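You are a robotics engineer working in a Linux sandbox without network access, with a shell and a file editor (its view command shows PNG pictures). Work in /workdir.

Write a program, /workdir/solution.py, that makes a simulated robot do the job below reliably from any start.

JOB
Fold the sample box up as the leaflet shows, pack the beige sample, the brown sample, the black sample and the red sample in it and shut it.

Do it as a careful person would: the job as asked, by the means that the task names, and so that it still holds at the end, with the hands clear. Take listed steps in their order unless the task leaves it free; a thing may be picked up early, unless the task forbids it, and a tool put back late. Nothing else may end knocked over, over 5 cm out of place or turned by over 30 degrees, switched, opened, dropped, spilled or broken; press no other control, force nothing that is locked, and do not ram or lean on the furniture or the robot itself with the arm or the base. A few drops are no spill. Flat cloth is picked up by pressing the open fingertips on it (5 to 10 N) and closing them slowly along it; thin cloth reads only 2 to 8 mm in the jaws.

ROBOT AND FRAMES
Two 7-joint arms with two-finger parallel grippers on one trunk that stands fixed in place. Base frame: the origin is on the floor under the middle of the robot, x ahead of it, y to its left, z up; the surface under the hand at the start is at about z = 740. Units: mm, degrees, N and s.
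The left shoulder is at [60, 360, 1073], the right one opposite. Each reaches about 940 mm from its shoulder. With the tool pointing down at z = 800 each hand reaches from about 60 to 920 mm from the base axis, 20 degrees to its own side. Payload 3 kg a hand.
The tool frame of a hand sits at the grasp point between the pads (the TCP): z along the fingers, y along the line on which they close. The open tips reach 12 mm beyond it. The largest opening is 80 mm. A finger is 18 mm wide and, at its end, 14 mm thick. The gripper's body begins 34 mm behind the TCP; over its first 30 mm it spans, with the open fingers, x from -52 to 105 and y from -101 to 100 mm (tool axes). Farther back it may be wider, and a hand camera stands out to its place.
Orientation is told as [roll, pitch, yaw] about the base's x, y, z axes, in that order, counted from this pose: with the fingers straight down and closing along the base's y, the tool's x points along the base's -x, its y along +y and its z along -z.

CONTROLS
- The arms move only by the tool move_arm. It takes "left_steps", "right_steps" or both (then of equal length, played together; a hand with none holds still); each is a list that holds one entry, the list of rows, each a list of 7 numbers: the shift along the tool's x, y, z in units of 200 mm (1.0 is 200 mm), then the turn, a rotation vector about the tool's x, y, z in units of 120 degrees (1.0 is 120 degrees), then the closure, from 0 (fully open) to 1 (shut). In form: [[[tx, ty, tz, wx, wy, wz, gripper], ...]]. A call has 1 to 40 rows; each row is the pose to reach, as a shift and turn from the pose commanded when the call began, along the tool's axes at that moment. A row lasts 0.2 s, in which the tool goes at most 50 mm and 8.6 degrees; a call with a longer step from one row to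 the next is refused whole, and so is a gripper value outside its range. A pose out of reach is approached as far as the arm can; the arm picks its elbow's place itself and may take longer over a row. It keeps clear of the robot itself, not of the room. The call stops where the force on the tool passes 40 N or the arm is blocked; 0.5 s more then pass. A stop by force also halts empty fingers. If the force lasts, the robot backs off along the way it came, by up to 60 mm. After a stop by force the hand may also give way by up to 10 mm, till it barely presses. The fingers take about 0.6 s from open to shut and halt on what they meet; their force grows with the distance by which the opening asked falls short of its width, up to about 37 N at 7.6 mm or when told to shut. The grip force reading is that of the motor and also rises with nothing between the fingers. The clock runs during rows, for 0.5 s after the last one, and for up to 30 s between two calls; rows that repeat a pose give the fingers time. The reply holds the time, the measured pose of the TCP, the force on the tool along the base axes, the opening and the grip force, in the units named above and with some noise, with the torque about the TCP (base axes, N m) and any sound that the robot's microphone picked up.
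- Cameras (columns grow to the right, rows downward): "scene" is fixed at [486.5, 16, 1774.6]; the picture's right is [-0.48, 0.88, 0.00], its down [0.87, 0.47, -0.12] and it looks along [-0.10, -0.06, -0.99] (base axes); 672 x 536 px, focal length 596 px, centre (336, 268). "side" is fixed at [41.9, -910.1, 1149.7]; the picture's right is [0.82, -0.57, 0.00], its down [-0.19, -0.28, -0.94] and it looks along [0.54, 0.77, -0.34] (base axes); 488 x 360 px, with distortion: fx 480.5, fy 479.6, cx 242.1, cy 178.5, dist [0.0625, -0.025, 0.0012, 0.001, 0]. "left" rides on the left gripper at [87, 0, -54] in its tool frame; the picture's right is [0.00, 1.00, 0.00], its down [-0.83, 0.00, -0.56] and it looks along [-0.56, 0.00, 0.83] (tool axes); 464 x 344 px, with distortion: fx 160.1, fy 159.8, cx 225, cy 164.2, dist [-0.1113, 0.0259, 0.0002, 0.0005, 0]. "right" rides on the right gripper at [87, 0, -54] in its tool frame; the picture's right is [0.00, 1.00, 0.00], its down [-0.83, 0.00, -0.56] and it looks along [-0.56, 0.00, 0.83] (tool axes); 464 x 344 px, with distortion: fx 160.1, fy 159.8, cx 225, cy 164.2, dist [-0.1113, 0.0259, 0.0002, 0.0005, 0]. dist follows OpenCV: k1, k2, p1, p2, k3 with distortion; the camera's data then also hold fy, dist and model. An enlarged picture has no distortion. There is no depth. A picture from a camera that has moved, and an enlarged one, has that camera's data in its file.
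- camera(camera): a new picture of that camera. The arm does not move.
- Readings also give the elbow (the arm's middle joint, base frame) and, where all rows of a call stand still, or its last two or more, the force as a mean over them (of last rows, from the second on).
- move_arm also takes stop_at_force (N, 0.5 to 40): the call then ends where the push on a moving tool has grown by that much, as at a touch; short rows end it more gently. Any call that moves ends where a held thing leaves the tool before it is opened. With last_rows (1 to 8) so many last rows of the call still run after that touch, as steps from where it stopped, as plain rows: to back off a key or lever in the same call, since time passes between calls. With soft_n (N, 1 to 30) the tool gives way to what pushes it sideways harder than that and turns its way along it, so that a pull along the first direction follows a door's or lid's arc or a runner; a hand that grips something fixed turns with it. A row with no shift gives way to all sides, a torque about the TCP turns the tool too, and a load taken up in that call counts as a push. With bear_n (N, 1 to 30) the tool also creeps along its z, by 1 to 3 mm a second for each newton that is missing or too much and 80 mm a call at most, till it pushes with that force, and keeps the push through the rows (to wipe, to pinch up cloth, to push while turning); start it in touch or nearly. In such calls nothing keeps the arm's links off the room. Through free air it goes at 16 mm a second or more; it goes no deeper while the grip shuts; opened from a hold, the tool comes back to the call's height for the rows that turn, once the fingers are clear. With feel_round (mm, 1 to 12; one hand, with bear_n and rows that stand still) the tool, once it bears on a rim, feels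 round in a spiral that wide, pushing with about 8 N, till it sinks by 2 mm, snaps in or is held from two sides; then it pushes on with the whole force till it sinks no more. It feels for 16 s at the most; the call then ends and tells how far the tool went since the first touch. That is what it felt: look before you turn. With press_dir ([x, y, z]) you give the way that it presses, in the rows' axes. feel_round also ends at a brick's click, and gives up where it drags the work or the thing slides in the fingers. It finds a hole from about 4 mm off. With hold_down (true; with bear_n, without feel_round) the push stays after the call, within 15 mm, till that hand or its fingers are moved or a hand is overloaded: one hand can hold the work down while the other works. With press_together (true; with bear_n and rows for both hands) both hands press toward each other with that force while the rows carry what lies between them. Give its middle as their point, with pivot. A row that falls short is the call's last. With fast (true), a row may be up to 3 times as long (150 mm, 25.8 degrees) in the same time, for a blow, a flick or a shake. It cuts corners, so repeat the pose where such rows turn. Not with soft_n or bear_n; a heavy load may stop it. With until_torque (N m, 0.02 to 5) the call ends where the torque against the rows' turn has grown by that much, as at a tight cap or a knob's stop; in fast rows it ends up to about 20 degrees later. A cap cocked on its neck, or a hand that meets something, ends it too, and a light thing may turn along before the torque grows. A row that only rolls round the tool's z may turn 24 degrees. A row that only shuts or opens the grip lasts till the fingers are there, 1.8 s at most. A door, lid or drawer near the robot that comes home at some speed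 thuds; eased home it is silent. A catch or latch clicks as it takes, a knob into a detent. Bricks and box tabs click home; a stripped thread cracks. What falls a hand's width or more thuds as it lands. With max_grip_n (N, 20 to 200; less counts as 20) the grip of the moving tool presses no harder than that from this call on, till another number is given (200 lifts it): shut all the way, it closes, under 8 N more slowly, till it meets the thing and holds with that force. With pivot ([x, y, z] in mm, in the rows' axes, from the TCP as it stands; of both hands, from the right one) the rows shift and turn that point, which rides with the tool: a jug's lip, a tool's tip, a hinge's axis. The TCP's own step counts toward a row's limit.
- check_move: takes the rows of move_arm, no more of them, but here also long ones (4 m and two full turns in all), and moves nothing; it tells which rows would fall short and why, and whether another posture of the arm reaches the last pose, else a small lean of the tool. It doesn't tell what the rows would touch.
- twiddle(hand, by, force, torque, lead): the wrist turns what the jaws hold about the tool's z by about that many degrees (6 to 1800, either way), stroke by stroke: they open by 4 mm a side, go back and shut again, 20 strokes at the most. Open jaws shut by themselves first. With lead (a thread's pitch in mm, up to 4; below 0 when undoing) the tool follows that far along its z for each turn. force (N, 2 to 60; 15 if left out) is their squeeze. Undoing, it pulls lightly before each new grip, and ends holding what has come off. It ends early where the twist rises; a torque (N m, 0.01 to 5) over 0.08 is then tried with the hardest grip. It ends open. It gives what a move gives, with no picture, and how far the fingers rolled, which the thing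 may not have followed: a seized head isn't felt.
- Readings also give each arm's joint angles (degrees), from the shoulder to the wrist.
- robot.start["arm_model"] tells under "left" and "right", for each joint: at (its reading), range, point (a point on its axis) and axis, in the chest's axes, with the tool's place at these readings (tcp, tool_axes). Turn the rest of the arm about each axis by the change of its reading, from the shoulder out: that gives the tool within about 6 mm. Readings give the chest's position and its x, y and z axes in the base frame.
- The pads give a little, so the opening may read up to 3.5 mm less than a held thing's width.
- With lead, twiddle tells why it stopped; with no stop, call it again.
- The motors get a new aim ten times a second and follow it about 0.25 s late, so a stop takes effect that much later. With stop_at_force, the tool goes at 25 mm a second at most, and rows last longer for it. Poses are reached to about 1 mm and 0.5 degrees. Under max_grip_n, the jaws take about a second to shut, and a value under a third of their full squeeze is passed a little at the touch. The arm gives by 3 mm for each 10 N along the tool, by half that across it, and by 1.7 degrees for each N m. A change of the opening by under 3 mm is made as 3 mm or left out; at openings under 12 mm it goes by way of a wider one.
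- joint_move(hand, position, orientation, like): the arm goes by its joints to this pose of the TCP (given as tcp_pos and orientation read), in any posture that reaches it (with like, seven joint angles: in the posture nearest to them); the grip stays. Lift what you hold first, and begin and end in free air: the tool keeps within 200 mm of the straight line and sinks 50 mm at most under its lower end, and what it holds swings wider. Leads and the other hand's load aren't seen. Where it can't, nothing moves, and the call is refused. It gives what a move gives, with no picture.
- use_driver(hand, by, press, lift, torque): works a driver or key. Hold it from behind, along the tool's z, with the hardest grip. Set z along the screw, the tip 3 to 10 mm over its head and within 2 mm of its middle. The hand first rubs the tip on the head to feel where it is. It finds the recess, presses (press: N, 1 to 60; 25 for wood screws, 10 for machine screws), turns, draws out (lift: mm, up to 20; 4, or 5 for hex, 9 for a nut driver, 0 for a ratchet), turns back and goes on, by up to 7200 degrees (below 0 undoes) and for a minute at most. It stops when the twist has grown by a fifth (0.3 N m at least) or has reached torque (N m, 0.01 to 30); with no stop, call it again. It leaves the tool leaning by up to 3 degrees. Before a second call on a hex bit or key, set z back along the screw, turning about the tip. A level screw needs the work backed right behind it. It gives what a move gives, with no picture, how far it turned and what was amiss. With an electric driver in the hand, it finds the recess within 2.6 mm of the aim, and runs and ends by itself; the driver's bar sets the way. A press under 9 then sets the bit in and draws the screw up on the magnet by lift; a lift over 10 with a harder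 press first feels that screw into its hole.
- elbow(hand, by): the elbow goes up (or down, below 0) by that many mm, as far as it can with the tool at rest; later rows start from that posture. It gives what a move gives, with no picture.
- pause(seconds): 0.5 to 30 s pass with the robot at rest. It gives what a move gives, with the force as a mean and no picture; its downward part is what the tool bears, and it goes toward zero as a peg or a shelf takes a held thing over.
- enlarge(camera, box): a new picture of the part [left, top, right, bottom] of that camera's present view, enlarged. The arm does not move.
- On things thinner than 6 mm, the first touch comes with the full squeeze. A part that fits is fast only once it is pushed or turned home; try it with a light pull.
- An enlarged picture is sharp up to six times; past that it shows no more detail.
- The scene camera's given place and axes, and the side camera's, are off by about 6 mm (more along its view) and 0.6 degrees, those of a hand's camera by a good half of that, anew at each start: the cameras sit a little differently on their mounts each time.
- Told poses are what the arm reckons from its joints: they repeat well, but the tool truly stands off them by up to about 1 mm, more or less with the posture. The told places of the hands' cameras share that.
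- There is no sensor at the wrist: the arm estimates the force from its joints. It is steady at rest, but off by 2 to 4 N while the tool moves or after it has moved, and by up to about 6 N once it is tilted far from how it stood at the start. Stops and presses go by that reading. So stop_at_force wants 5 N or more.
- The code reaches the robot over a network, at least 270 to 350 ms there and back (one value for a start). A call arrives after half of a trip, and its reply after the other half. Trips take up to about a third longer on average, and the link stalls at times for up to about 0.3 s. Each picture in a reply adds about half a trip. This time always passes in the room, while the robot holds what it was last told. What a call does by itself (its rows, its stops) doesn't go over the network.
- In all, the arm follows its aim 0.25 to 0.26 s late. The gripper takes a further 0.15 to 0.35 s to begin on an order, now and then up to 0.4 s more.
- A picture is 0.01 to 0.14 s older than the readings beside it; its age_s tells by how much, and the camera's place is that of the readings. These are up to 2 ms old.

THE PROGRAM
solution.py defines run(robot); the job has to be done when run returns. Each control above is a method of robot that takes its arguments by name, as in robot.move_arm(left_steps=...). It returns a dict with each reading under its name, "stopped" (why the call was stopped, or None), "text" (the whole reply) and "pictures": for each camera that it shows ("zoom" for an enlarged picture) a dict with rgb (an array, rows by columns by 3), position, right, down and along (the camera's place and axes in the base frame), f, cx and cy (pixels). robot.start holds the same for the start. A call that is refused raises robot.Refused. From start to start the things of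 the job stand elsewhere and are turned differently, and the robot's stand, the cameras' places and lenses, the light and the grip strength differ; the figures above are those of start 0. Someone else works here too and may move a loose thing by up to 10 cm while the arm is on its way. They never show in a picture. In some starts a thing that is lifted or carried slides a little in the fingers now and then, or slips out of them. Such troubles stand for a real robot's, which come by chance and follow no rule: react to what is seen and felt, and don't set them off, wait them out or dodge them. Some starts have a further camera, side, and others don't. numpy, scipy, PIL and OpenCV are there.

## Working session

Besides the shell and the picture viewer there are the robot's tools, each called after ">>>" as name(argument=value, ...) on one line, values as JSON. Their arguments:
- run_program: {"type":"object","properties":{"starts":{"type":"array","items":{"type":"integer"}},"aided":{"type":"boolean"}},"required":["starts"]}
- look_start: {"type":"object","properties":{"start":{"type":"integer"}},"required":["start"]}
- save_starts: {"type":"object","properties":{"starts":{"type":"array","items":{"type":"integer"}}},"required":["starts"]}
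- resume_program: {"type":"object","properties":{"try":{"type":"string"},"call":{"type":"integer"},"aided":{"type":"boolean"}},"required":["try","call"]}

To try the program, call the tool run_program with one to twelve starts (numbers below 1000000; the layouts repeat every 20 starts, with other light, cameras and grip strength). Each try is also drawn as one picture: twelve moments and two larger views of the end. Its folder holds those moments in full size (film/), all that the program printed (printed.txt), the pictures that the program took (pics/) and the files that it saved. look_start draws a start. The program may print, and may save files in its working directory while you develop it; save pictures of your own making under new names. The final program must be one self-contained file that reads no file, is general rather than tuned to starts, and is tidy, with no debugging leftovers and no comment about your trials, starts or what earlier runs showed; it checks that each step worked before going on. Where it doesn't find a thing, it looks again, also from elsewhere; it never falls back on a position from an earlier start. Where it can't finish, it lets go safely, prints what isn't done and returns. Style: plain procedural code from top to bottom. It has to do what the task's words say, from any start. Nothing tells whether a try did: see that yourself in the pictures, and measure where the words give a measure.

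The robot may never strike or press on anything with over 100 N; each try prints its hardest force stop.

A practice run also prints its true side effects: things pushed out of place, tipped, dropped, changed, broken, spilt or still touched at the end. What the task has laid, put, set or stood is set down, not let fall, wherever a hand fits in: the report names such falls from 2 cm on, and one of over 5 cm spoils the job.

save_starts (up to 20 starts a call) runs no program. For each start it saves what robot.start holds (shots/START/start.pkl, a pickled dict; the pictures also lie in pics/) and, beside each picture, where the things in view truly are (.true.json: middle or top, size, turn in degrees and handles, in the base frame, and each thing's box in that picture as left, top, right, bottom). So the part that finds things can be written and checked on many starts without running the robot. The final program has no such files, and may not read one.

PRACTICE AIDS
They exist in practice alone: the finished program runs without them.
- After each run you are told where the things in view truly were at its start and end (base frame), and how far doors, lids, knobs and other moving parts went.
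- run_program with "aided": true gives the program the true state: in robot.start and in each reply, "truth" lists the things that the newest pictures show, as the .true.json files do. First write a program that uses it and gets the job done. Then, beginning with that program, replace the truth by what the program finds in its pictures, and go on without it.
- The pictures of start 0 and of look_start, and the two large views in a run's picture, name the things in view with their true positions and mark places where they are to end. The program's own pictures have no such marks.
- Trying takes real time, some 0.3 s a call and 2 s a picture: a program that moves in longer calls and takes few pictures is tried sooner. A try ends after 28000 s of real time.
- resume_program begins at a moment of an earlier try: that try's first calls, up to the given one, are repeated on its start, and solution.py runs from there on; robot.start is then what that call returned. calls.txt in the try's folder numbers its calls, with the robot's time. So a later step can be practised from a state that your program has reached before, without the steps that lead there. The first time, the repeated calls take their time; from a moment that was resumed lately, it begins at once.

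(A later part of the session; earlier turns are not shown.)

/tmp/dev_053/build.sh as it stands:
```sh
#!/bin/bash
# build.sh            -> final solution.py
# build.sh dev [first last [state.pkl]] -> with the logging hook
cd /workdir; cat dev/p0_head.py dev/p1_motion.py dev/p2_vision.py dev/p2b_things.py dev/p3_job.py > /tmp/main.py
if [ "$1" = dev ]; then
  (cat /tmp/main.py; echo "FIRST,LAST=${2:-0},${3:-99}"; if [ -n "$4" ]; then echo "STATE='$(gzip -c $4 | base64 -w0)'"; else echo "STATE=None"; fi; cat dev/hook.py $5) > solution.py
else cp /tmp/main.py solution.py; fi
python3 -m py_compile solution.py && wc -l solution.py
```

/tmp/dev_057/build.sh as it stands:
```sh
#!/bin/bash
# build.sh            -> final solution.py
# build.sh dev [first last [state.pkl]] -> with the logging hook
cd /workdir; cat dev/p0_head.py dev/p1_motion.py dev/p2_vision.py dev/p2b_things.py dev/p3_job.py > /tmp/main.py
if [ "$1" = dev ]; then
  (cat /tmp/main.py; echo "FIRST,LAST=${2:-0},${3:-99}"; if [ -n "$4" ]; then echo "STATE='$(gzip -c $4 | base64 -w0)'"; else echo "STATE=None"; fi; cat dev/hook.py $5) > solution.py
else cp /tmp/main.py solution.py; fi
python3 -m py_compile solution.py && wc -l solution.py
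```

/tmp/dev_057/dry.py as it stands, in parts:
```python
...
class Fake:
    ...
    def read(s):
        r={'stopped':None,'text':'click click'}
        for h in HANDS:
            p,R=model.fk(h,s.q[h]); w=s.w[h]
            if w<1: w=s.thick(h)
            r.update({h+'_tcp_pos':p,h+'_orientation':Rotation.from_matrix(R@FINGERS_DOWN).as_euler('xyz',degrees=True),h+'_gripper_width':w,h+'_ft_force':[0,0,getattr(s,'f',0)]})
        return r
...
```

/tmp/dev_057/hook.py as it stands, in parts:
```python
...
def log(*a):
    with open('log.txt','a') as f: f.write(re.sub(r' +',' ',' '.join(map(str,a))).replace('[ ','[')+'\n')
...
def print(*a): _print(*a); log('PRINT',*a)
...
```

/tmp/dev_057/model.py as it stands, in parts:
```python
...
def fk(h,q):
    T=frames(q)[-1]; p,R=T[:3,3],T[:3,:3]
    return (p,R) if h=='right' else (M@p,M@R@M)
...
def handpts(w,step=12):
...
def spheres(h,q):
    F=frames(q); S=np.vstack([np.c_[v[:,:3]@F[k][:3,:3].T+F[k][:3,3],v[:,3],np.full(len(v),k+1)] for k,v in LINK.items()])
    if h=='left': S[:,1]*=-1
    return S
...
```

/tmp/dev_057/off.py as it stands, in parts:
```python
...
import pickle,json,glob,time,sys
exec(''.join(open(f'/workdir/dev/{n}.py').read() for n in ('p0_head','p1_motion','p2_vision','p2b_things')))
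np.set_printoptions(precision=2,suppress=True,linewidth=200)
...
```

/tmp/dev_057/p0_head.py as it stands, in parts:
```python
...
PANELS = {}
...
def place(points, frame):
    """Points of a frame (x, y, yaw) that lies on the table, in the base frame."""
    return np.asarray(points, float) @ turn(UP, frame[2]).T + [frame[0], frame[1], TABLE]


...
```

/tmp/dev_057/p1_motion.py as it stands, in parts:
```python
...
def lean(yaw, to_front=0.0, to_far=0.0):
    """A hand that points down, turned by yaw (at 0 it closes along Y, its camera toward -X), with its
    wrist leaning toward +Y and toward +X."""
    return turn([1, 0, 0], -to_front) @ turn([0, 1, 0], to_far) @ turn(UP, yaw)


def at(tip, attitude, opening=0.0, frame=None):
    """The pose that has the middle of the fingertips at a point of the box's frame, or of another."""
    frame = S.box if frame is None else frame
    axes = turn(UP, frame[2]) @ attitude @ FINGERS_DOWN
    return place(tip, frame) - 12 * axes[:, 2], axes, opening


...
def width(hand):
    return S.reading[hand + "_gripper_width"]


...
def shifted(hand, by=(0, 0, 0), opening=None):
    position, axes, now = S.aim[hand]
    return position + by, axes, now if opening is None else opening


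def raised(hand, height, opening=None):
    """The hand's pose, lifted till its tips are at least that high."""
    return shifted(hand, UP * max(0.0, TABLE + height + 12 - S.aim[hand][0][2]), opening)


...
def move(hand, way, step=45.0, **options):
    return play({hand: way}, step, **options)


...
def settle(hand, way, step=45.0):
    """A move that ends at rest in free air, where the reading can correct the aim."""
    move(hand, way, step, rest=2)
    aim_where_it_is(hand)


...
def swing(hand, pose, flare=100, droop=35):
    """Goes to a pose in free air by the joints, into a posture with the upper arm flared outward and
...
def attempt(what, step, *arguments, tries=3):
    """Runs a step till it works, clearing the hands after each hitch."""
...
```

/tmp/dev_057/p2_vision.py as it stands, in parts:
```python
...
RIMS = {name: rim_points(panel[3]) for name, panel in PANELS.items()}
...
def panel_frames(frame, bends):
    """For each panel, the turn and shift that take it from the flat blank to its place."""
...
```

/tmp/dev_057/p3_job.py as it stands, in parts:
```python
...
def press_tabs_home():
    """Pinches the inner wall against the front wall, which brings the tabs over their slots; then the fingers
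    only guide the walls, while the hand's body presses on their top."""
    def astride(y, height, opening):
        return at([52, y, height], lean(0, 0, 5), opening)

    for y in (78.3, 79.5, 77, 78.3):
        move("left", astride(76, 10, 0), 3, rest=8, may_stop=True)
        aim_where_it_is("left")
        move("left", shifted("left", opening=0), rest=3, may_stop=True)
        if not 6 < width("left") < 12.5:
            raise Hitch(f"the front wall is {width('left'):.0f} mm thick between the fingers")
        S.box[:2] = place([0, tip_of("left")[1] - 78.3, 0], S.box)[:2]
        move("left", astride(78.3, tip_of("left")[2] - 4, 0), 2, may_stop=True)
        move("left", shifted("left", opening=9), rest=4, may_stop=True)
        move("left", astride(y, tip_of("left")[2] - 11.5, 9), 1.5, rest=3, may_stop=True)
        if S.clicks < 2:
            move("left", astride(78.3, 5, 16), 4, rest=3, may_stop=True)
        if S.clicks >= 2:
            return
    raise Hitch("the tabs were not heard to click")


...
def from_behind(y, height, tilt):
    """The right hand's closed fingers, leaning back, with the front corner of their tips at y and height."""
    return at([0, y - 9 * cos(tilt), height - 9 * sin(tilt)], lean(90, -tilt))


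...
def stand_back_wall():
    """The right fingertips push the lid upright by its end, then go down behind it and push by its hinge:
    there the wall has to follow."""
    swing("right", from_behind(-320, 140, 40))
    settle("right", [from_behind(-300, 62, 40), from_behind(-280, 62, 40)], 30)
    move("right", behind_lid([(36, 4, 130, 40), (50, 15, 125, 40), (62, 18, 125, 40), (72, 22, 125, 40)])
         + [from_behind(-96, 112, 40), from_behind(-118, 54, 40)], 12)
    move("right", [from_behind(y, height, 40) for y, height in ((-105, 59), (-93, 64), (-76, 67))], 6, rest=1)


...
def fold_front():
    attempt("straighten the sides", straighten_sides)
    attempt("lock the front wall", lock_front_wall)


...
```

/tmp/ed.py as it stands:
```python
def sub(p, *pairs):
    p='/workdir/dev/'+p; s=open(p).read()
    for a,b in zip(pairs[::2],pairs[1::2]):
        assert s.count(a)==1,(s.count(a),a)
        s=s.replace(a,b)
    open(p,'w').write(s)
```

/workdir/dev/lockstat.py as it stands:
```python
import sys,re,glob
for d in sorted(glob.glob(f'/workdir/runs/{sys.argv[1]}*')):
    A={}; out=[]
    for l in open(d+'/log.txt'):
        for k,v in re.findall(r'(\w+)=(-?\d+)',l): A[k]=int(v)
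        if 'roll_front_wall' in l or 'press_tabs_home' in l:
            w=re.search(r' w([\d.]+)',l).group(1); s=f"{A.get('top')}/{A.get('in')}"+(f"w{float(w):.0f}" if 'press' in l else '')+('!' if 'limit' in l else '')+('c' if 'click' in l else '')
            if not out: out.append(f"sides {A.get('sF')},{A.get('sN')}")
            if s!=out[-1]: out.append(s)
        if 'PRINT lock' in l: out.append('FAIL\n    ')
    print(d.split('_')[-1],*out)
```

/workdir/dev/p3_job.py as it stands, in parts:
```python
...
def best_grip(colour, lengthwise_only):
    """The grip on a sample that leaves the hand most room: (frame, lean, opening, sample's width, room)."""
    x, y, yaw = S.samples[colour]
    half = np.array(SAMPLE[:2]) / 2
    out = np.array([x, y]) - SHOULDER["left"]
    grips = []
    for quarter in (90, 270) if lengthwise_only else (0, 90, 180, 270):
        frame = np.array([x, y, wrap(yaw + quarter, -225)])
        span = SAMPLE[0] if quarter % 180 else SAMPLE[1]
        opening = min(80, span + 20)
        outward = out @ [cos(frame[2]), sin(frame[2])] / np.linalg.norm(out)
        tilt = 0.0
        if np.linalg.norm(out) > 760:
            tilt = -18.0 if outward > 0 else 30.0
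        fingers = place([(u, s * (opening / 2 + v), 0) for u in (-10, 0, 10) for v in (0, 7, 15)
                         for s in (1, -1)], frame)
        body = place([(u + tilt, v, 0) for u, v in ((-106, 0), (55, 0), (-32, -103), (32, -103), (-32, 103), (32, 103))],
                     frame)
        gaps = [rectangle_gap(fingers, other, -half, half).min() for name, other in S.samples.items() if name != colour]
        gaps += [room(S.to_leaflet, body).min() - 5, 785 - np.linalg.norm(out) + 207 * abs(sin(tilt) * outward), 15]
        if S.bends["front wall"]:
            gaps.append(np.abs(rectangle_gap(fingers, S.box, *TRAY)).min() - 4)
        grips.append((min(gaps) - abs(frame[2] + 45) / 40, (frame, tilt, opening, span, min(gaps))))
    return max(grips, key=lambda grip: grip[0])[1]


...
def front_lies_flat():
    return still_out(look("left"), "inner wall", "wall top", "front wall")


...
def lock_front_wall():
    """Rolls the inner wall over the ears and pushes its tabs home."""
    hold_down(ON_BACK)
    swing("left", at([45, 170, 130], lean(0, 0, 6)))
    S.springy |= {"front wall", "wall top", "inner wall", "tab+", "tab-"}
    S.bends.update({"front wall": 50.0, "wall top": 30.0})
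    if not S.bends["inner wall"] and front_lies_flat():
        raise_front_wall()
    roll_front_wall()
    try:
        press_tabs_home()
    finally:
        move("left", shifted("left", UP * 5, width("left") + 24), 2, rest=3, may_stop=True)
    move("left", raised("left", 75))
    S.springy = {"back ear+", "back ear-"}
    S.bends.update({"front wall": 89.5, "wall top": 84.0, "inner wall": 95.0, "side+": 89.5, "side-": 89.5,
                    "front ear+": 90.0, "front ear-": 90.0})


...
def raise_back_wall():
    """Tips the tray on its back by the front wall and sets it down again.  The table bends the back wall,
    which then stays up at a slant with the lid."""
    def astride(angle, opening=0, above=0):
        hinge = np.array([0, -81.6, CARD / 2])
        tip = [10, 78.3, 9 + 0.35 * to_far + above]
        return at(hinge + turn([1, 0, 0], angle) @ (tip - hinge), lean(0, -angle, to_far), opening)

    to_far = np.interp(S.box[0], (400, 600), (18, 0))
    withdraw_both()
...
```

```bash
cd /workdir && python3 - <<'E'
import json,glob
for s in (0,5,9):
    T=json.load(open(glob.glob(f'shots/{s}/pics/*scene.true.json')[0]))
    T=T if isinstance(T,list) else T.get('things',T)
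    print([t for t in T if t['name']=='leaflet'])
E
sed -n 1,60p dev/model.py | cut -c1-200; head -2 runs/057_start0/joints.txt
```

```text
[{'name': 'leaflet', 'centre': [727.0, -374.0, 873.0], 'size': [420.0, 193.0, 265.0], 'yaw': -98.0, 'tilt': 0, 'foot_top_z': [740.0, 1005.0], 'box': [0, 309, 206, 497]}]
[{'name': 'leaflet', 'centre': [706.0, -84.0, 873.0], 'size': [420.0, 193.0, 265.0], 'yaw': -83.0, 'tilt': 0, 'foot_top_z': [740.0, 1005.0], 'box': [120, 0, 378, 200]}]
[{'name': 'leaflet', 'centre': [791.0, -28.0, 873.0], 'size': [420.0, 193.0, 265.0], 'yaw': -100.0, 'tilt': 0, 'foot_top_z': [740.0, 1005.0], 'box': [9, 79, 242, 345]}]
import numpy as np
from scipy.spatial.transform import Rotation as Rot
# Franka chain in the right arm's convention; the left arm is its mirror image
RANGE=np.array([[-164,164],[-99,99],[-164,164],[6,174],[-164,164],[-33,179],[-209,119.]])
DH=[(0,0,0),(0,0,-90),(0,316,90),(82.5,0,90),(-82.5,384,-90),(0,0,90),(88,0,90)]
M=np.diag([1,-1,1.])
def frames(q):
    f=np.radians([q[0],q[1],q[2],-q[3],q[4],180-q[5],q[6]+45])
    T=np.eye(4); T[:3,3]=[60,-360,1073]; out=[]
    for (a,d,al),t in zip(DH,f):
        ca,sa,c,s=np.cos(np.radians(al)),np.sin(np.radians(al)),np.cos(t),np.sin(t)
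        T=T@np.array([[c,-s,0,a],[s*ca,c*ca,-sa,-d*sa],[s*sa,c*sa,ca,d*ca],[0,0,0,1]]); out.append(T)
    E=np.eye(4); E[:3,:3]=Rot.from_euler('z',135,degrees=True).as_matrix(); E[2,3]=207
    out.append(T@E); return out
SG=np.array([1,1,1,-1,1,-1,1])
def fk(h,q):
    T=frames(q)[-1]; p,R=T[:3,3],T[:3,:3]
    return (p,R) if h=='right' else (M@p,M@R@M)
def ik(h,p,R,q,bias=0.15,it=40,rest=None):
    if h=='left': p,R=M@p,M@R@M
    q=np.array(q,float)
    for k in range(it):
        F=frames(q); T=F[-1]
        e=np.r_[(p-T[:3,3])/300,Rot.from_matrix(R@T[:3,:3].T).as_rotvec()]
        J=np.array([np.r_[np.cross(f[:3,2],T[:3,3]-f[:3,3])/300,f[:3,2]]*s for f,s in zip(F[:7],SG)]).T
        Ji=J.T@np.linalg.inv(J@J.T+1e-4*np.eye(6))
        dq=Ji@e
        if k<3 and bias:
            g=np.zeros(7); g[2]=-np.radians(q[2]-(q[0] if rest is None else rest)*0.4); g[4]=-0.3*np.radians(q[4])
            dq+=(np.eye(7)-Ji@J)@g*bias
        n=np.abs(dq).max()
        if n>0.2: dq*=0.2/n
        q=np.clip(q+np.degrees(dq),RANGE[:,0],RANGE[:,1])
        if k>=3 and np.linalg.norm(e)<3e-4: break
    return q,np.linalg.norm(e[:3])*300,np.degrees(np.linalg.norm(e[3:]))
def cap(a,b,r,n=None):
    a,b=np.array(a,float),np.array(b,float); n=n or max(2,int(np.linalg.norm(b-a)/(0.5*r))+1)
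    return [np.r_[a+(b-a)*t,r] for t in np.linspace(0,1,n)]
LINK={0:cap([0,0,-190],[0,0,0],65),1:cap([0,0,-65],[0,0,65],62)+cap([0,0,0],[0,-190,0],60),2:cap([0,0,-120],[0,0,-70],60)+cap([0,0,-70],[82,55,0],58),
 3:cap([0,0,-55],[0,0,55],58)+cap([0,0,55],[-82,70,0],58)+cap([-82,70,0],[-82,120,0],58),
 4:cap([0,0,-260],[0,20,-200],58)+cap([0,55,-190],[0,95,-60],36)+cap([0,70,0],[0,82,0],52),
 5:cap([0,0,-5],[0,0,10],50)+cap([0,0,8],[88,10,0],48)+cap([88,-15,0],[88,45,0],46),
 6:cap([0,0,60],[0,0,80],45)}
LINK={k:np.array(v) for k,v in LINK.items()}
def handboxes(w):
    B=[([-21,-101,-44],[21,101,-34]),([-28,-103,-80],[28,103,-44]),([-32,-103,-126],[32,103,-80]),([-28,-100,-155],[28,100,-126]),([-52,-16,-92],[-26,16,-53]),([68,-16,-73],[106,16,-34]),([55,-6,-90],
    for s in (1,-1):
        for lo,hi in (([-9,0,-6],[9,14,12]),([-10,7,-14],[10,20,-6]),([-10.5,10,-34],[10.5,26,-14])):
            y=sorted([s*(w/2+lo[1]),s*(w/2+hi[1])]); B.append(([lo[0],y[0],lo[2]],[hi[0],y[1],hi[2]]))
    return np.array(B,float)
_c={}
def handpts(w,step=12):
    k=(round(w/4),step)
    if k not in _c:
        P=[]
        for lo,hi in handboxes(w):
            g=np.stack(np.meshgrid(*[np.linspace(a,b,max(2,int((b-a)/step)+1)) for a,b in zip(lo,hi)]),-1).reshape(-1,3)
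            P.append(g[((g==lo)|(g==hi)).any(1)])
        _c[k]=np.vstack(P)
    return _c[k]
1 619.7 199.9 1086.7 0.0 -0.1 0.1 15.2 5.2 0.8 109.6 -0.1 65.1 16.2 167.1 330.0 1380.0 620.0 -200.3 1086.5 0.0 0.0 0.0 10.4 5.3 5.7 109.6 -0.6 65.1 16.3 168.0 -332.1 1380.1
4 473.2 199.7 1086.7 -0.1 20.0 -0.3 16.0 -6.9 2.3 121.8 6.5 84.2 16.3 101.0 345.1 1397.3 474.1 -200.4 1086.4 0.2 20.0 0.2 11.3 -6.9 6.7 121.7 7.0 84.2 15.8 100.9 -342.1 1396.9
```

```bash
cd /workdir && sed -n 60,80p dev/model.py | cut -c1-220; cat > dev/swings.py <<'E'
# clearance of joint moves to the leaflet, the table and the box, from the logged joints
import sys,re,glob,json,pickle; sys.path.insert(0,'/workdir/dev')
import model
exec(open('/workdir/dev/off.py').read())
from multiprocessing import Pool
def one(d):
    s=int(d.split('start')[-1])%20; T=json.load(open(glob.glob(f'/workdir/shots/{s}/pics/*scene.true.json')[0])); T=T if isinstance(T,list) else T['things']
    L=[t for t in T if t['name']=='leaflet']
    if not L:
        for f in glob.glob(f'/workdir/shots/{s}/pics/*.true.json'):
            T=json.load(open(f)); T=T if isinstance(T,list) else T['things']; L+=[t for t in T if t['name']=='leaflet']
    L=L[0]; u,v=np.meshgrid(np.linspace(-210,210,43),np.linspace(0,1,32)); leaf=place(np.c_[-96+165*v.ravel(),u.ravel(),265*v.ravel()],(*L['centre'][:2],L['yaw']+90))
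    from scipy.spatial import cKDTree; K=cKDTree(leaf)
    J={int(l.split()[0]):np.array(l.split()[1:],float) for l in open(d+'/joints.txt')}; ns=sorted(J); out=[]; A={}; box=None
    for l in open(d+'/log.txt'):
        m=re.match(r'\[(\d+)\] LOC . \[([-\d. ]+)\]',l)
        if m: box=np.array(m.group(2).split(),float)
        m=re.match(r'\[(\d+)\] (\w+:\d+) (joint )?[\d.]+ ([LR])',l)
        if m and int(m.group(1))>1:
            n=int(m.group(1)); a,b=J[ns[ns.index(n)-1]],J[n]; h='left' if m.group(4)=='L' else 'right'; o=6 if h=='left' else 22
            dl=db=dt=1e9
            if box is not None:
                B={'side+':A.get('sF',0),'side-':A.get('sN',0),'front wall':A.get('fw',0),'wall top':A.get('top',0),'inner wall':A.get('in',0),'back wall':A.get('bw',0),'lid':A.get('lid',0),'flap':A.get('flap',0),'wing+':A.get('wF',0),'wing-':A.get('wN',0),'front ear+':A.get('efF',0),'front ear-':A.get('efN',0),'back ear+':A.get('ebF',0),'back ear-':A.get('ebN',0)}
                fr=panel_frames(box,B); KB=cKDTree(np.vstack([RIMS[k][0]@fr[k][0].T+fr[k][1] for k in PANELS]))
            for t in (np.linspace(0,1,13) if m.group(3) else [1]):
                q=a[o:o+7]+(b[o:o+7]-a[o:o+7])*t; p,R=model.fk(h,q); P=model.handpts(40)@R.T+p; Sp=model.spheres(h,q)
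                dl=min(dl,K.query(P)[0].min(),(K.query(Sp[:,:3])[0]-Sp[:,3]).min())
                if m.group(3):
                    dt=min(dt,P[:,2].min()-740)
                    if box is not None: db=min(db,KB.query(P)[0].min())
            out.append((m.group(2)+(' J' if m.group(3) else ''),s,dl,db,dt))
        for k,v in re.findall(r'(\w+)=(-?\d+)',l): A[k]=int(v)
    return out
R=sum(Pool(8).map(one,sorted(glob.glob(f'/workdir/runs/{sys.argv[1]}*'))),[])
for k in dict.fromkeys(r[0] for r in R):
    X=[r for r in R if r[0]==k]; o=[]
    for i,n,lim in ((2,'leaflet',25),(3,'box',35),(4,'table',50)):
        w=min(X,key=lambda r:r[i])
        if w[i]<lim: o.append(f'{n} {w[i]:.0f} (start {w[1]}; {len({r[1] for r in X if r[i]<lim})} starts)')
    if o: print(k,*o)
E
OMP_NUM_THREADS=1 python3 dev/swings.py 057
```

```text
    return _c[k]
def spheres(h,q):
    F=frames(q); S=np.vstack([np.c_[v[:,:3]@F[k][:3,:3].T+F[k][:3,3],v[:,3],np.full(len(v),k+1)] for k,v in LINK.items()])
    if h=='left': S[:,1]*=-1
    return S
def boxdist(P,p,R,B):
    L=(P-p)@R; d=np.maximum(B[None,:,0]-L[:,None],L[:,None]-B[None,:,1])
    return np.linalg.norm(np.maximum(d,0),axis=2)+np.minimum(d.max(2),0)
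def clearance(ql,qr,wl,wr):
    A,B=spheres('left',ql),spheres('right',qr); pl,Rl=fk('left',ql); pr,Rr=fk('right',qr)
    D=np.linalg.norm(A[:,None,:3]-B[None,:,:3],axis=2)-A[:,None,3]-B[None,:,3]; i,j=np.unravel_index(D.argmin(),D.shape)
    c=[(D.min(),f'L{A[i,4]:.0f}-R{B[j,4]:.0f}')]
    D=boxdist(A[:,:3],pr,Rr,handboxes(wr)).min(1)-A[:,3]; c.append((D.min(),f'L{A[D.argmin(),4]:.0f}-Rhand'))
    D=boxdist(B[:,:3],pl,Rl,handboxes(wl)).min(1)-B[:,3]; c.append((D.min(),f'Lhand-R{B[D.argmin(),4]:.0f}'))
    if np.linalg.norm(pl-pr)<330:
        D=boxdist(handpts(wl)@Rl.T+pl,pr,Rr,handboxes(wr)); c.append((D.min(),f'Lhand-Rhand{np.unravel_index(D.argmin(),D.shape)[1]}'))
    return min(c)
if __name__=='__main__':
    import pickle
    np.set_printoptions(precision=2,suppress=True)
    for i in (0,5):multiprocessing.pool.RemoteTraceback: 
"""
Traceback (most recent call last):
  File "/workdir/dev/swings.py", line 12, in one
    L=L[0]; u,v=np.meshgrid(np.linspace(-210,210,43),np.linspace(0,1,32)); leaf=place(np.c_[-96+165*v.ravel(),u.ravel(),265*v.ravel()],(*L['centre'][:2],L['yaw']+90))
      ~^^^
IndexError: list index out of range
"""

The above exception was the direct cause of the following exception:

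Traceback (most recent call last):
  File "/workdir/dev/swings.py", line 34, in <module>
    R=sum(Pool(8).map(one,sorted(glob.glob(f'/workdir/runs/{sys.argv[1]}*'))),[])
          ~~~~~~~~~~~^^^^^^^^^^^^^^^^^^^^^^^^^^^^^^^^^^^^^^^^^^^^^^^^^^^^^^^^
IndexError: list index out of range
```

```bash
cd /workdir && python3 - <<'E'
s=open('dev/swings.py').read()
a=s.index("    s=int(d.split"); b=s.index("    L=L[0];")
s=s[:a]+"""    s=int(d.split('start')[-1]); L=[]
    with open(d+'/views.pkl','rb') as f:
        while not L: L=[t for t in pickle.load(f)['things'] if t['name']=='leaflet']
"""+s[b:]
open('dev/swings.py','w').write(s)
E
OMP_NUM_THREADS=1 python3 dev/swings.py 057 2>&1 | tail -40
```

```text
slide_blank:896 J leaflet 8 (start 5; 1 starts)
inspect:955 J box 1 (start 5; 2 starts) table -28 (start 5; 1 starts)
crease:993 J box 10 (start 5; 1 starts) table 1 (start 5; 1 starts)
touch_table:965 leaflet 2 (start 14; 10 starts)
touch_table:967 leaflet 2 (start 14; 10 starts)
crease:1000 leaflet 3 (start 14; 10 starts)
crease:1003 leaflet 20 (start 0; 2 starts)
fold_ear:1028 J box 1 (start 5; 2 starts) table -58 (start 5; 2 starts)
raise_back_wall:1164 J box 5 (start 5; 10 starts) table 27 (start 5; 10 starts)
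stand_back_wall:1261 J table -61 (start 0; 10 starts)
```

```bash
cd /workdir && ls *.png dev/*.png 2>/dev/null; ls runs | head -8; find runs/00[1-4]* -name "*.png" | grep -v film | head -30
```

```text
002_start12
003_start5
004_start0
005_start0
006_start17
007_start17
008_start17
009_start17
runs/002_start12/z6.png
runs/002_start12/scene.png
runs/002_start12/z0.png
runs/002_start12/blank.png
runs/002_start12/z3.png
runs/002_start12/z1.png
runs/002_start12/z4.png
runs/002_start12/all.png
runs/002_start12/z5.png
runs/002_start12/pics/004_zoom.png
runs/002_start12/pics/008_zoom.png
runs/002_start12/pics/000_scene.png
runs/002_start12/pics/005_zoom.png
runs/002_start12/pics/000_left.png
runs/002_start12/pics/012_zoom.png
runs/002_start12/pics/007_zoom.png
runs/002_start12/pics/009_zoom.png
runs/002_start12/pics/003_scene.png
runs/002_start12/pics/000_right.png
runs/002_start12/pics/014_zoom.png
runs/002_start12/pics/006_zoom.png
runs/002_start12/pics/010_zoom.png
runs/002_start12/pics/013_zoom.png
runs/002_start12/pics/000_side.png
runs/002_start12/z7.png
runs/002_start12/z2.png
runs/003_start5/z6.png
runs/003_start5/b4.png
runs/003_start5/scene.png
runs/003_start5/b7.png
```

View /workdir/runs/002_start12/all.png

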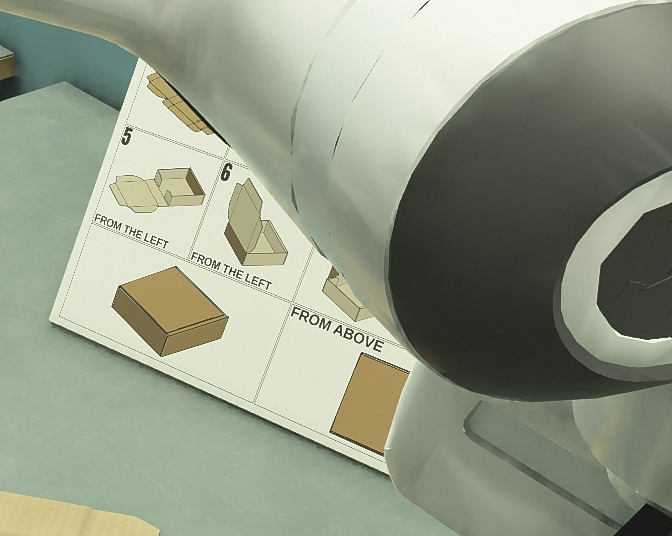

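```bash
cd /workdir
python3 - <<'E'
exec(open('/tmp/ed.py').read())
sub('p3_job.py',
'''    swing("right", from_behind(-320, 140, 40))
    settle("right", [from_behind(-300, 62, 40), from_behind(-280, 62, 40)], 30)
''','''    move("right", raised("right", 280))
    swing("right", from_behind(-370, 280, 40))
    settle("right", [from_behind(y, z, 40) for y, z in ((-330, 140), (-300, 62), (-280, 62))], 30)
''',
'''    """Pinches the inner wall against the front wall, which brings the tabs over their slots; then the fingers
    only guide the walls, while the hand's body presses on their top."""
    def astride(y, height, opening):
        return at([52, y, height], lean(0, 0, 5), opening)
''','''    """Pinches the inner wall against the front wall, which brings the tabs over their slots, and rocks the hand
    if they stick on the floor; then the fingers only guide the walls, while the hand's body presses on their top."""
    def astride(y, height, opening, tilt=0):
        return at([52, y, height], lean(0, tilt, 5), opening)
''',
'''        move("left", shifted("left", opening=0), rest=3, may_stop=True)
        if not 6''','''        move("left", shifted("left", opening=0), rest=3, may_stop=True)
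        if width("left") > 12.5:
            move("left", astride(76, 12, 0, 10), 1, rest=8, may_stop=True)
            move("left", astride(76, 10, 0), 1, rest=3, may_stop=True)
        if not 6''',
'''attempt("lock the front wall", lock_front_wall)''','''attempt("lock the front wall", lock_front_wall, tries=5)''')
E
OMP_NUM_THREADS=1 python3 dev/dry.py 365 645 2>&1 | grep -v "Lhand-Rhand4" | cut -c1-200; dev/build.sh dev; awk 'length>120{print FILENAME":"FNR": "length}' dev/p[0-3]*.py
```

```text
587.7999999999965
585.199999999996
1471 solution.py
dev/p2b_things.py:6: 122
dev/p3_job.py:96: 121
dev/p3_job.py:197: 122
```

>>> run_program(starts=[20,28,38,21,22,24,26,27,29,33,35,39], aided=true)

```text
start 20: the program ran to its end; ended at 775 s after 372 calls; force stops 1, the hardest at 41 N; side effects: none; picture: runs/058_start20/film.png
truly, at the start (base frame, mm): sample box middle [405.0, -167.0, 741.0], turned -169.0 degrees; sample middle [653.0, 170.0, 749.0], turned -1.0 degrees; sample box inside top [406.0, -168.0, 743.0], turned -169.0 degrees; sample middle [431.0, 160.0, 749.0], turned -92.0 degrees; sample middle [575.0, 78.0, 749.0], turned 35.0 degrees; sample middle [629.0, -69.0, 749.0], turned -152.0 degrees; sample box left back ear middle [533.0, -248.0, 741.0], turned to 0.0 degrees (shut 90.0, open 0.0); sample box back wall middle [426.0, -270.0, 741.0], turned to -0.0 degrees (shut 90.0, open 0.0); sample box left side middle [513.0, -145.0, 741.0], turned to 0.0 degrees (shut 90.0, open 0.0); sample box left lid wing middle [544.0, -352.0, 741.0], turned to 0.0 degrees (shut 90.0, open 0.0); sample box lid middle [445.0, -368.0, 741.0], turned to 0.0 degrees (shut 90.0, open 0.0); sample box right back ear middle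 [318.0, -291.0, 741.0], turned to 0.0 degrees (shut 90.0, open 0.0); sample box right side middle [297.0, -188.0, 741.0], turned to 0.0 degrees (shut 90.0, open 0.0); sample box front wall middle [385.0, -63.0, 741.0], turned to -0.0 degrees (shut 90.0, open 0.0); sample box left front ear middle [492.0, -40.0, 741.0], turned to -0.0 degrees (shut 90.0, open 0.0); leaflet middle [727.0, -374.0, 873.0], turned -98.0 degrees
truly, at the end (base frame, mm): sample box middle [428.0, -12.0, 741.0], turned -180.0 degrees; sample middle [375.0, 0.0, 752.0], turned 90.0 degrees; sample box inside top [428.0, -13.0, 743.0], turned -180.0 degrees; sample middle [426.0, 0.0, 752.0], turned -90.0 degrees; sample middle [482.0, -1.0, 752.0], turned 90.0 degrees; sample middle [429.0, -59.0, 752.0], turned 180.0 degrees; sample box wall top middle [428.0, 67.0, 789.0], turned to 80.3 degrees (shut 90.0, open 0.0); sample box left front ear middle [485.0, 67.0, 765.0], turned to 89.6 degrees (shut 90.0, open 0.0); sample box front wall middle [428.0, 70.0, 765.0], turned to 89.5 degrees (shut 90.0, open 0.0); sample box inner wall middle [428.0, 63.0, 766.0], turned to 98.7 degrees (shut 90.0, open 0.0); sample box lid flap middle [428.0, 59.0, 770.0], turned to 87.2 degrees (shut 90.0, open 0.0); leaflet middle [732.0, -375.0, 873.0], turned -99.0 degrees; sample box right front ear middle [370.0, 66.0, 765.0], turned to 89.6 degrees (shut 90.0, open 0.0); sample box lid middle [428.0, -19.0, 789.0], turned to 92.4 degrees (shut 90.0, open 0.0); sample box left lid wing middle [510.0, -15.0, 771.0], turned to 89.2 degrees (shut 90.0, open 0.0); sample box left side middle [515.0, -11.0, 765.0], turned to 89.5 degrees (shut 90.0, open 0.0)
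truly, parts that move: sample box left back ear turns from 90 (shut) to 0 (open) degrees: 0 at the start, -27.9 to 153.4 on the way, 89.4 at the end; sample box back wall turns from 90 (shut) to 0 (open) degrees: -0 at the start, -0.2 to 90.6 on the way, 87.3 at the end; sample box left side turns from 90 (shut) to 0 (open) degrees: 0 at the start, 0 to 146.7 on the way, 89.5 at the end; sample box left lid wing turns from 90 (shut) to 0 (open) degrees: 0 at the start, 0 to 151.6 on the way, 89.2 at the end; sample box lid turns from 90 (shut) to 0 (open) degrees: 0 at the start, -0.7 to 92.8 on the way, 92.4 at the end; sample box right back ear turns from 90 (shut) to 0 (open) degrees: 0 at the start, -44.4 to 157 on the way, 89.4 at the end; sample box right side turns from 90 (shut) to 0 (open) degrees: 0 at the start, 0 to 150.7 on the way, 89.8 at the end; sample box front wall turns from 90 (shut) to 0 (open) degrees: -0 at the start, -0 to 90.9 on the way, 89.5 at the end
The box is folded, packed and shut.

start 28: the program ran to its end; ended at 856 s after 396 calls; force stops 3, the hardest at 43 N; side effects: none; picture: runs/058_start28/film.png
truly, at the start (base frame, mm): sample box middle [550.0, -263.0, 741.0], turned -162.0 degrees; sample middle [358.0, 59.0, 749.0], turned -27.0 degrees; sample box inside top [551.0, -264.0, 743.0], turned -162.0 degrees; sample middle [400.0, 184.0, 749.0], turned 35.0 degrees; sample middle [514.0, 247.0, 749.0], turned 149.0 degrees; sample middle [602.0, 67.0, 749.0], turned 66.0 degrees; sample box left side middle [655.0, -229.0, 741.0], turned to 0.0 degrees (shut 90.0, open 0.0); sample box back wall middle [582.0, -363.0, 741.0], turned to -0.0 degrees (shut 90.0, open 0.0); sample box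 front wall middle [518.0, -162.0, 741.0], turned to -0.0 degrees (shut 90.0, open 0.0); sample box left back ear middle [687.0, -329.0, 741.0], turned to 0.0 degrees (shut 90.0, open 0.0); leaflet middle [805.0, -201.0, 873.0], turned -85.0 degrees; sample box left front ear middle [623.0, -127.0, 741.0], turned to -0.0 degrees (shut 90.0, open 0.0); sample box wall top middle [510.0, -137.0, 741.0], turned to -0.0 degrees (shut 90.0, open 0.0); sample box right side middle [445.0, -296.0, 741.0], turned to 0.0 degrees (shut 90.0, open 0.0); sample box inner wall middle [502.0, -111.0, 741.0], turned to 0.0 degrees (shut 90.0, open 0.0); sample box right back ear middle [477.0, -396.0, 741.0], turned to 0.0 degrees (shut 90.0, open 0.0)
truly, at the end (base frame, mm): sample box middle [464.0, -11.0, 741.0], turned 179.0 degrees; sample middle [410.0, 1.0, 752.0], turned 88.0 degrees; sample box inside top [464.0, -13.0, 743.0], turned 179.0 degrees; sample middle [462.0, 0.0, 752.0], turned 89.0 degrees; sample middle [515.0, -1.0, 752.0], turned -90.0 degrees; sample middle [462.0, -59.0, 752.0], turned -1.0 degrees; sample box wall top middle [465.0, 67.0, 789.0], turned to 86.7 degrees (shut 90.0, open 0.0); sample box front wall middle [465.0, 71.0, 765.0], turned to 89.4 degrees (shut 90.0, open 0.0); sample box lid flap middle [465.0, 59.0, 772.0], turned to 87.5 degrees (shut 90.0, open 0.0); sample box inner wall middle [465.0, 64.0, 766.0], turned to 92.4 degrees (shut 90.0, open 0.0); sample box left front ear middle [523.0, 66.0, 765.0], turned to 89.6 degrees (shut 90.0, open 0.0); sample box right front ear middle [408.0, 68.0, 765.0], turned to 89.6 degrees (shut 90.0, open 0.0); sample box lid middle [464.0, -18.0, 790.0], turned to 91.9 degrees (shut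 90.0, open 0.0); sample box left lid wing middle [546.0, -16.0, 772.0], turned to 89.6 degrees (shut 90.0, open 0.0); sample box right lid wing middle [382.0, -14.0, 772.0], turned to 89.9 degrees (shut 90.0, open 0.0); sample box left side middle [551.0, -13.0, 765.0], turned to 89.4 degrees (shut 90.0, open 0.0)
truly, parts that move: sample box left side turns from 90 (shut) to 0 (open) degrees: 0 at the start, 0 to 148.7 on the way, 89.4 at the end; sample box back wall turns from 90 (shut) to 0 (open) degrees: -0 at the start, -0.2 to 90.6 on the way, 87.2 at the end; sample box front wall turns from 90 (shut) to 0 (open) degrees: -0 at the start, -0 to 90.8 on the way, 89.4 at the end; sample box left back ear turns from 90 (shut) to 0 (open) degrees: 0 at the start, -36.3 to 152.9 on the way, 89.4 at the end; sample box left front ear turns from 90 (shut) to 0 (open) degrees: -0 at the start, -36.3 to 151.8 on the way, 89.6 at the end; sample box wall top turns from 90 (shut) to 0 (open) degrees: -0 at the start, -0.5 to 98.2 on the way, 86.7 at the end; sample box right side turns from 90 (shut) to 0 (open) degrees: 0 at the start, 0 to 150.4 on the way, 89.6 at the end; sample box inner wall turns from 90 (shut) to 0 (open) degrees: 0 at the start, 0 to 109.4 on the way, 92.4 at the end
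The box is folded, packed and shut.

start 38: the program ran to its end; ended at 833 s after 397 calls; force stops 2, the hardest at 40 N; side effects: none; picture: runs/058_start38/film.png
truly, at the start (base frame, mm): sample box middle [500.0, -123.0, 741.0], turned 166.0 degrees; sample middle [681.0, 218.0, 749.0], turned 77.0 degrees; sample box inside top [500.0, -125.0, 743.0], turned 166.0 degrees; sample middle [537.0, 168.0, 749.0], turned 127.0 degrees; sample middle [688.0, 109.0, 749.0], turned -169.0 degrees; sample middle [444.0, 159.0, 749.0], turned -108.0 degrees; sample box left back ear middle [583.0, -251.0, 741.0], turned to 0.0 degrees (shut 90.0, open 0.0); sample box left side middle [607.0, -149.0, 741.0], turned to 0.0 degrees (shut 90.0, open 0.0); sample box left lid wing middle [549.0, -349.0, 741.0], turned to 0.0 degrees (shut 90.0, open 0.0); sample box back wall middle [476.0, -226.0, 741.0], turned to -0.0 degrees (shut 90.0, open 0.0); sample box left front ear middle [632.0, -45.0, 741.0], turned to -0.0 degrees (shut 90.0, open 0.0); leaflet middle [892.0, -83.0, 873.0], turned -80.0 degrees; sample box lid middle [452.0, -323.0, 741.0], turned to -0.0 degrees (shut 90.0, open 0.0); sample box front wall middle [525.0, -21.0, 741.0], turned to -0.0 degrees (shut 90.0, open 0.0); sample box wall top middle [531.0, 5.0, 741.0], turned to -0.0 degrees (shut 90.0, open 0.0); sample box inner wall middle [537.0, 31.0, 741.0], turned to 0.0 degrees (shut 90.0, open 0.0)
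truly, at the end (base frame, mm): sample box middle [556.0, -13.0, 741.0], turned 177.0 degrees; sample middle [503.0, -1.0, 752.0], turned 87.0 degrees; sample box inside top [556.0, -15.0, 743.0], turned 177.0 degrees; sample middle [555.0, -4.0, 752.0], turned 88.0 degrees; sample middle [608.0, -6.0, 752.0], turned -93.0 degrees; sample middle [554.0, -64.0, 752.0], turned 177.0 degrees; sample box wall top middle [560.0, 65.0, 789.0], turned to 84.5 degrees (shut 90.0, open 0.0); sample box front wall middle [560.0, 69.0, 765.0], turned to 89.4 degrees (shut 90.0, open 0.0); sample box lid flap middle [559.0, 57.0, 771.0], turned to 87.3 degrees (shut 90.0, open 0.0); sample box inner wall middle [560.0, 61.0, 766.0], turned to 94.6 degrees (shut 90.0, open 0.0); sample box right front ear middle [502.0, 68.0, 765.0], turned to 89.6 degrees (shut 90.0, open 0.0); sample box left front ear middle [617.0, 62.0, 765.0], turned to 89.6 degrees (shut 90.0, open 0.0); sample box lid middle [555.0, -20.0, 789.0], turned to 92.2 degrees (shut 90.0, open 0.0); sample box right lid wing middle [474.0, -13.0, 771.0], turned to 90.8 degrees (shut 90.0, open 0.0); sample box right side middle [469.0, -9.0, 765.0], turned to 89.5 degrees (shut 90.0, open 0.0); sample box left lid wing middle [638.0, -21.0, 771.0], turned to 89.4 degrees (shut 90.0, open 0.0)
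truly, parts that move: sample box left back ear turns from 90 (shut) to 0 (open) degrees: 0 at the start, -35.5 to 155.2 on the way, 89.4 at the end; sample box left side turns from 90 (shut) to 0 (open) degrees: 0 at the start, 0 to 148.5 on the way, 89.5 at the end; sample box left lid wing turns from 90 (shut) to 0 (open) degrees: 0 at the start, 0 to 152.3 on the way, 89.4 at the end; sample box back wall turns from 90 (shut) to 0 (open) degrees: -0 at the start, -0.2 to 90.6 on the way, 87.2 at the end; sample box left front ear turns from 90 (shut) to 0 (open) degrees: -0 at the start, -35.6 to 152.5 on the way, 89.6 at the end; sample box lid turns from 90 (shut) to 0 (open) degrees: -0 at the start, -0.8 to 92.9 on the way, 92.2 at the end; sample box front wall turns from 90 (shut) to 0 (open) degrees: -0 at the start, -0 to 90.9 on the way, 89.4 at the end; sample box wall top turns from 90 (shut) to 0 (open) degrees: -0 at the start, -0.4 to 98.1 on the way, 84.5 at the end
lock the front wall: stopped in row 3 (left hand): the force on the tool passed its limit at 40 N (the readings are from after the stop); the commanded pose is now the measured one
The box is folded, packed and shut.

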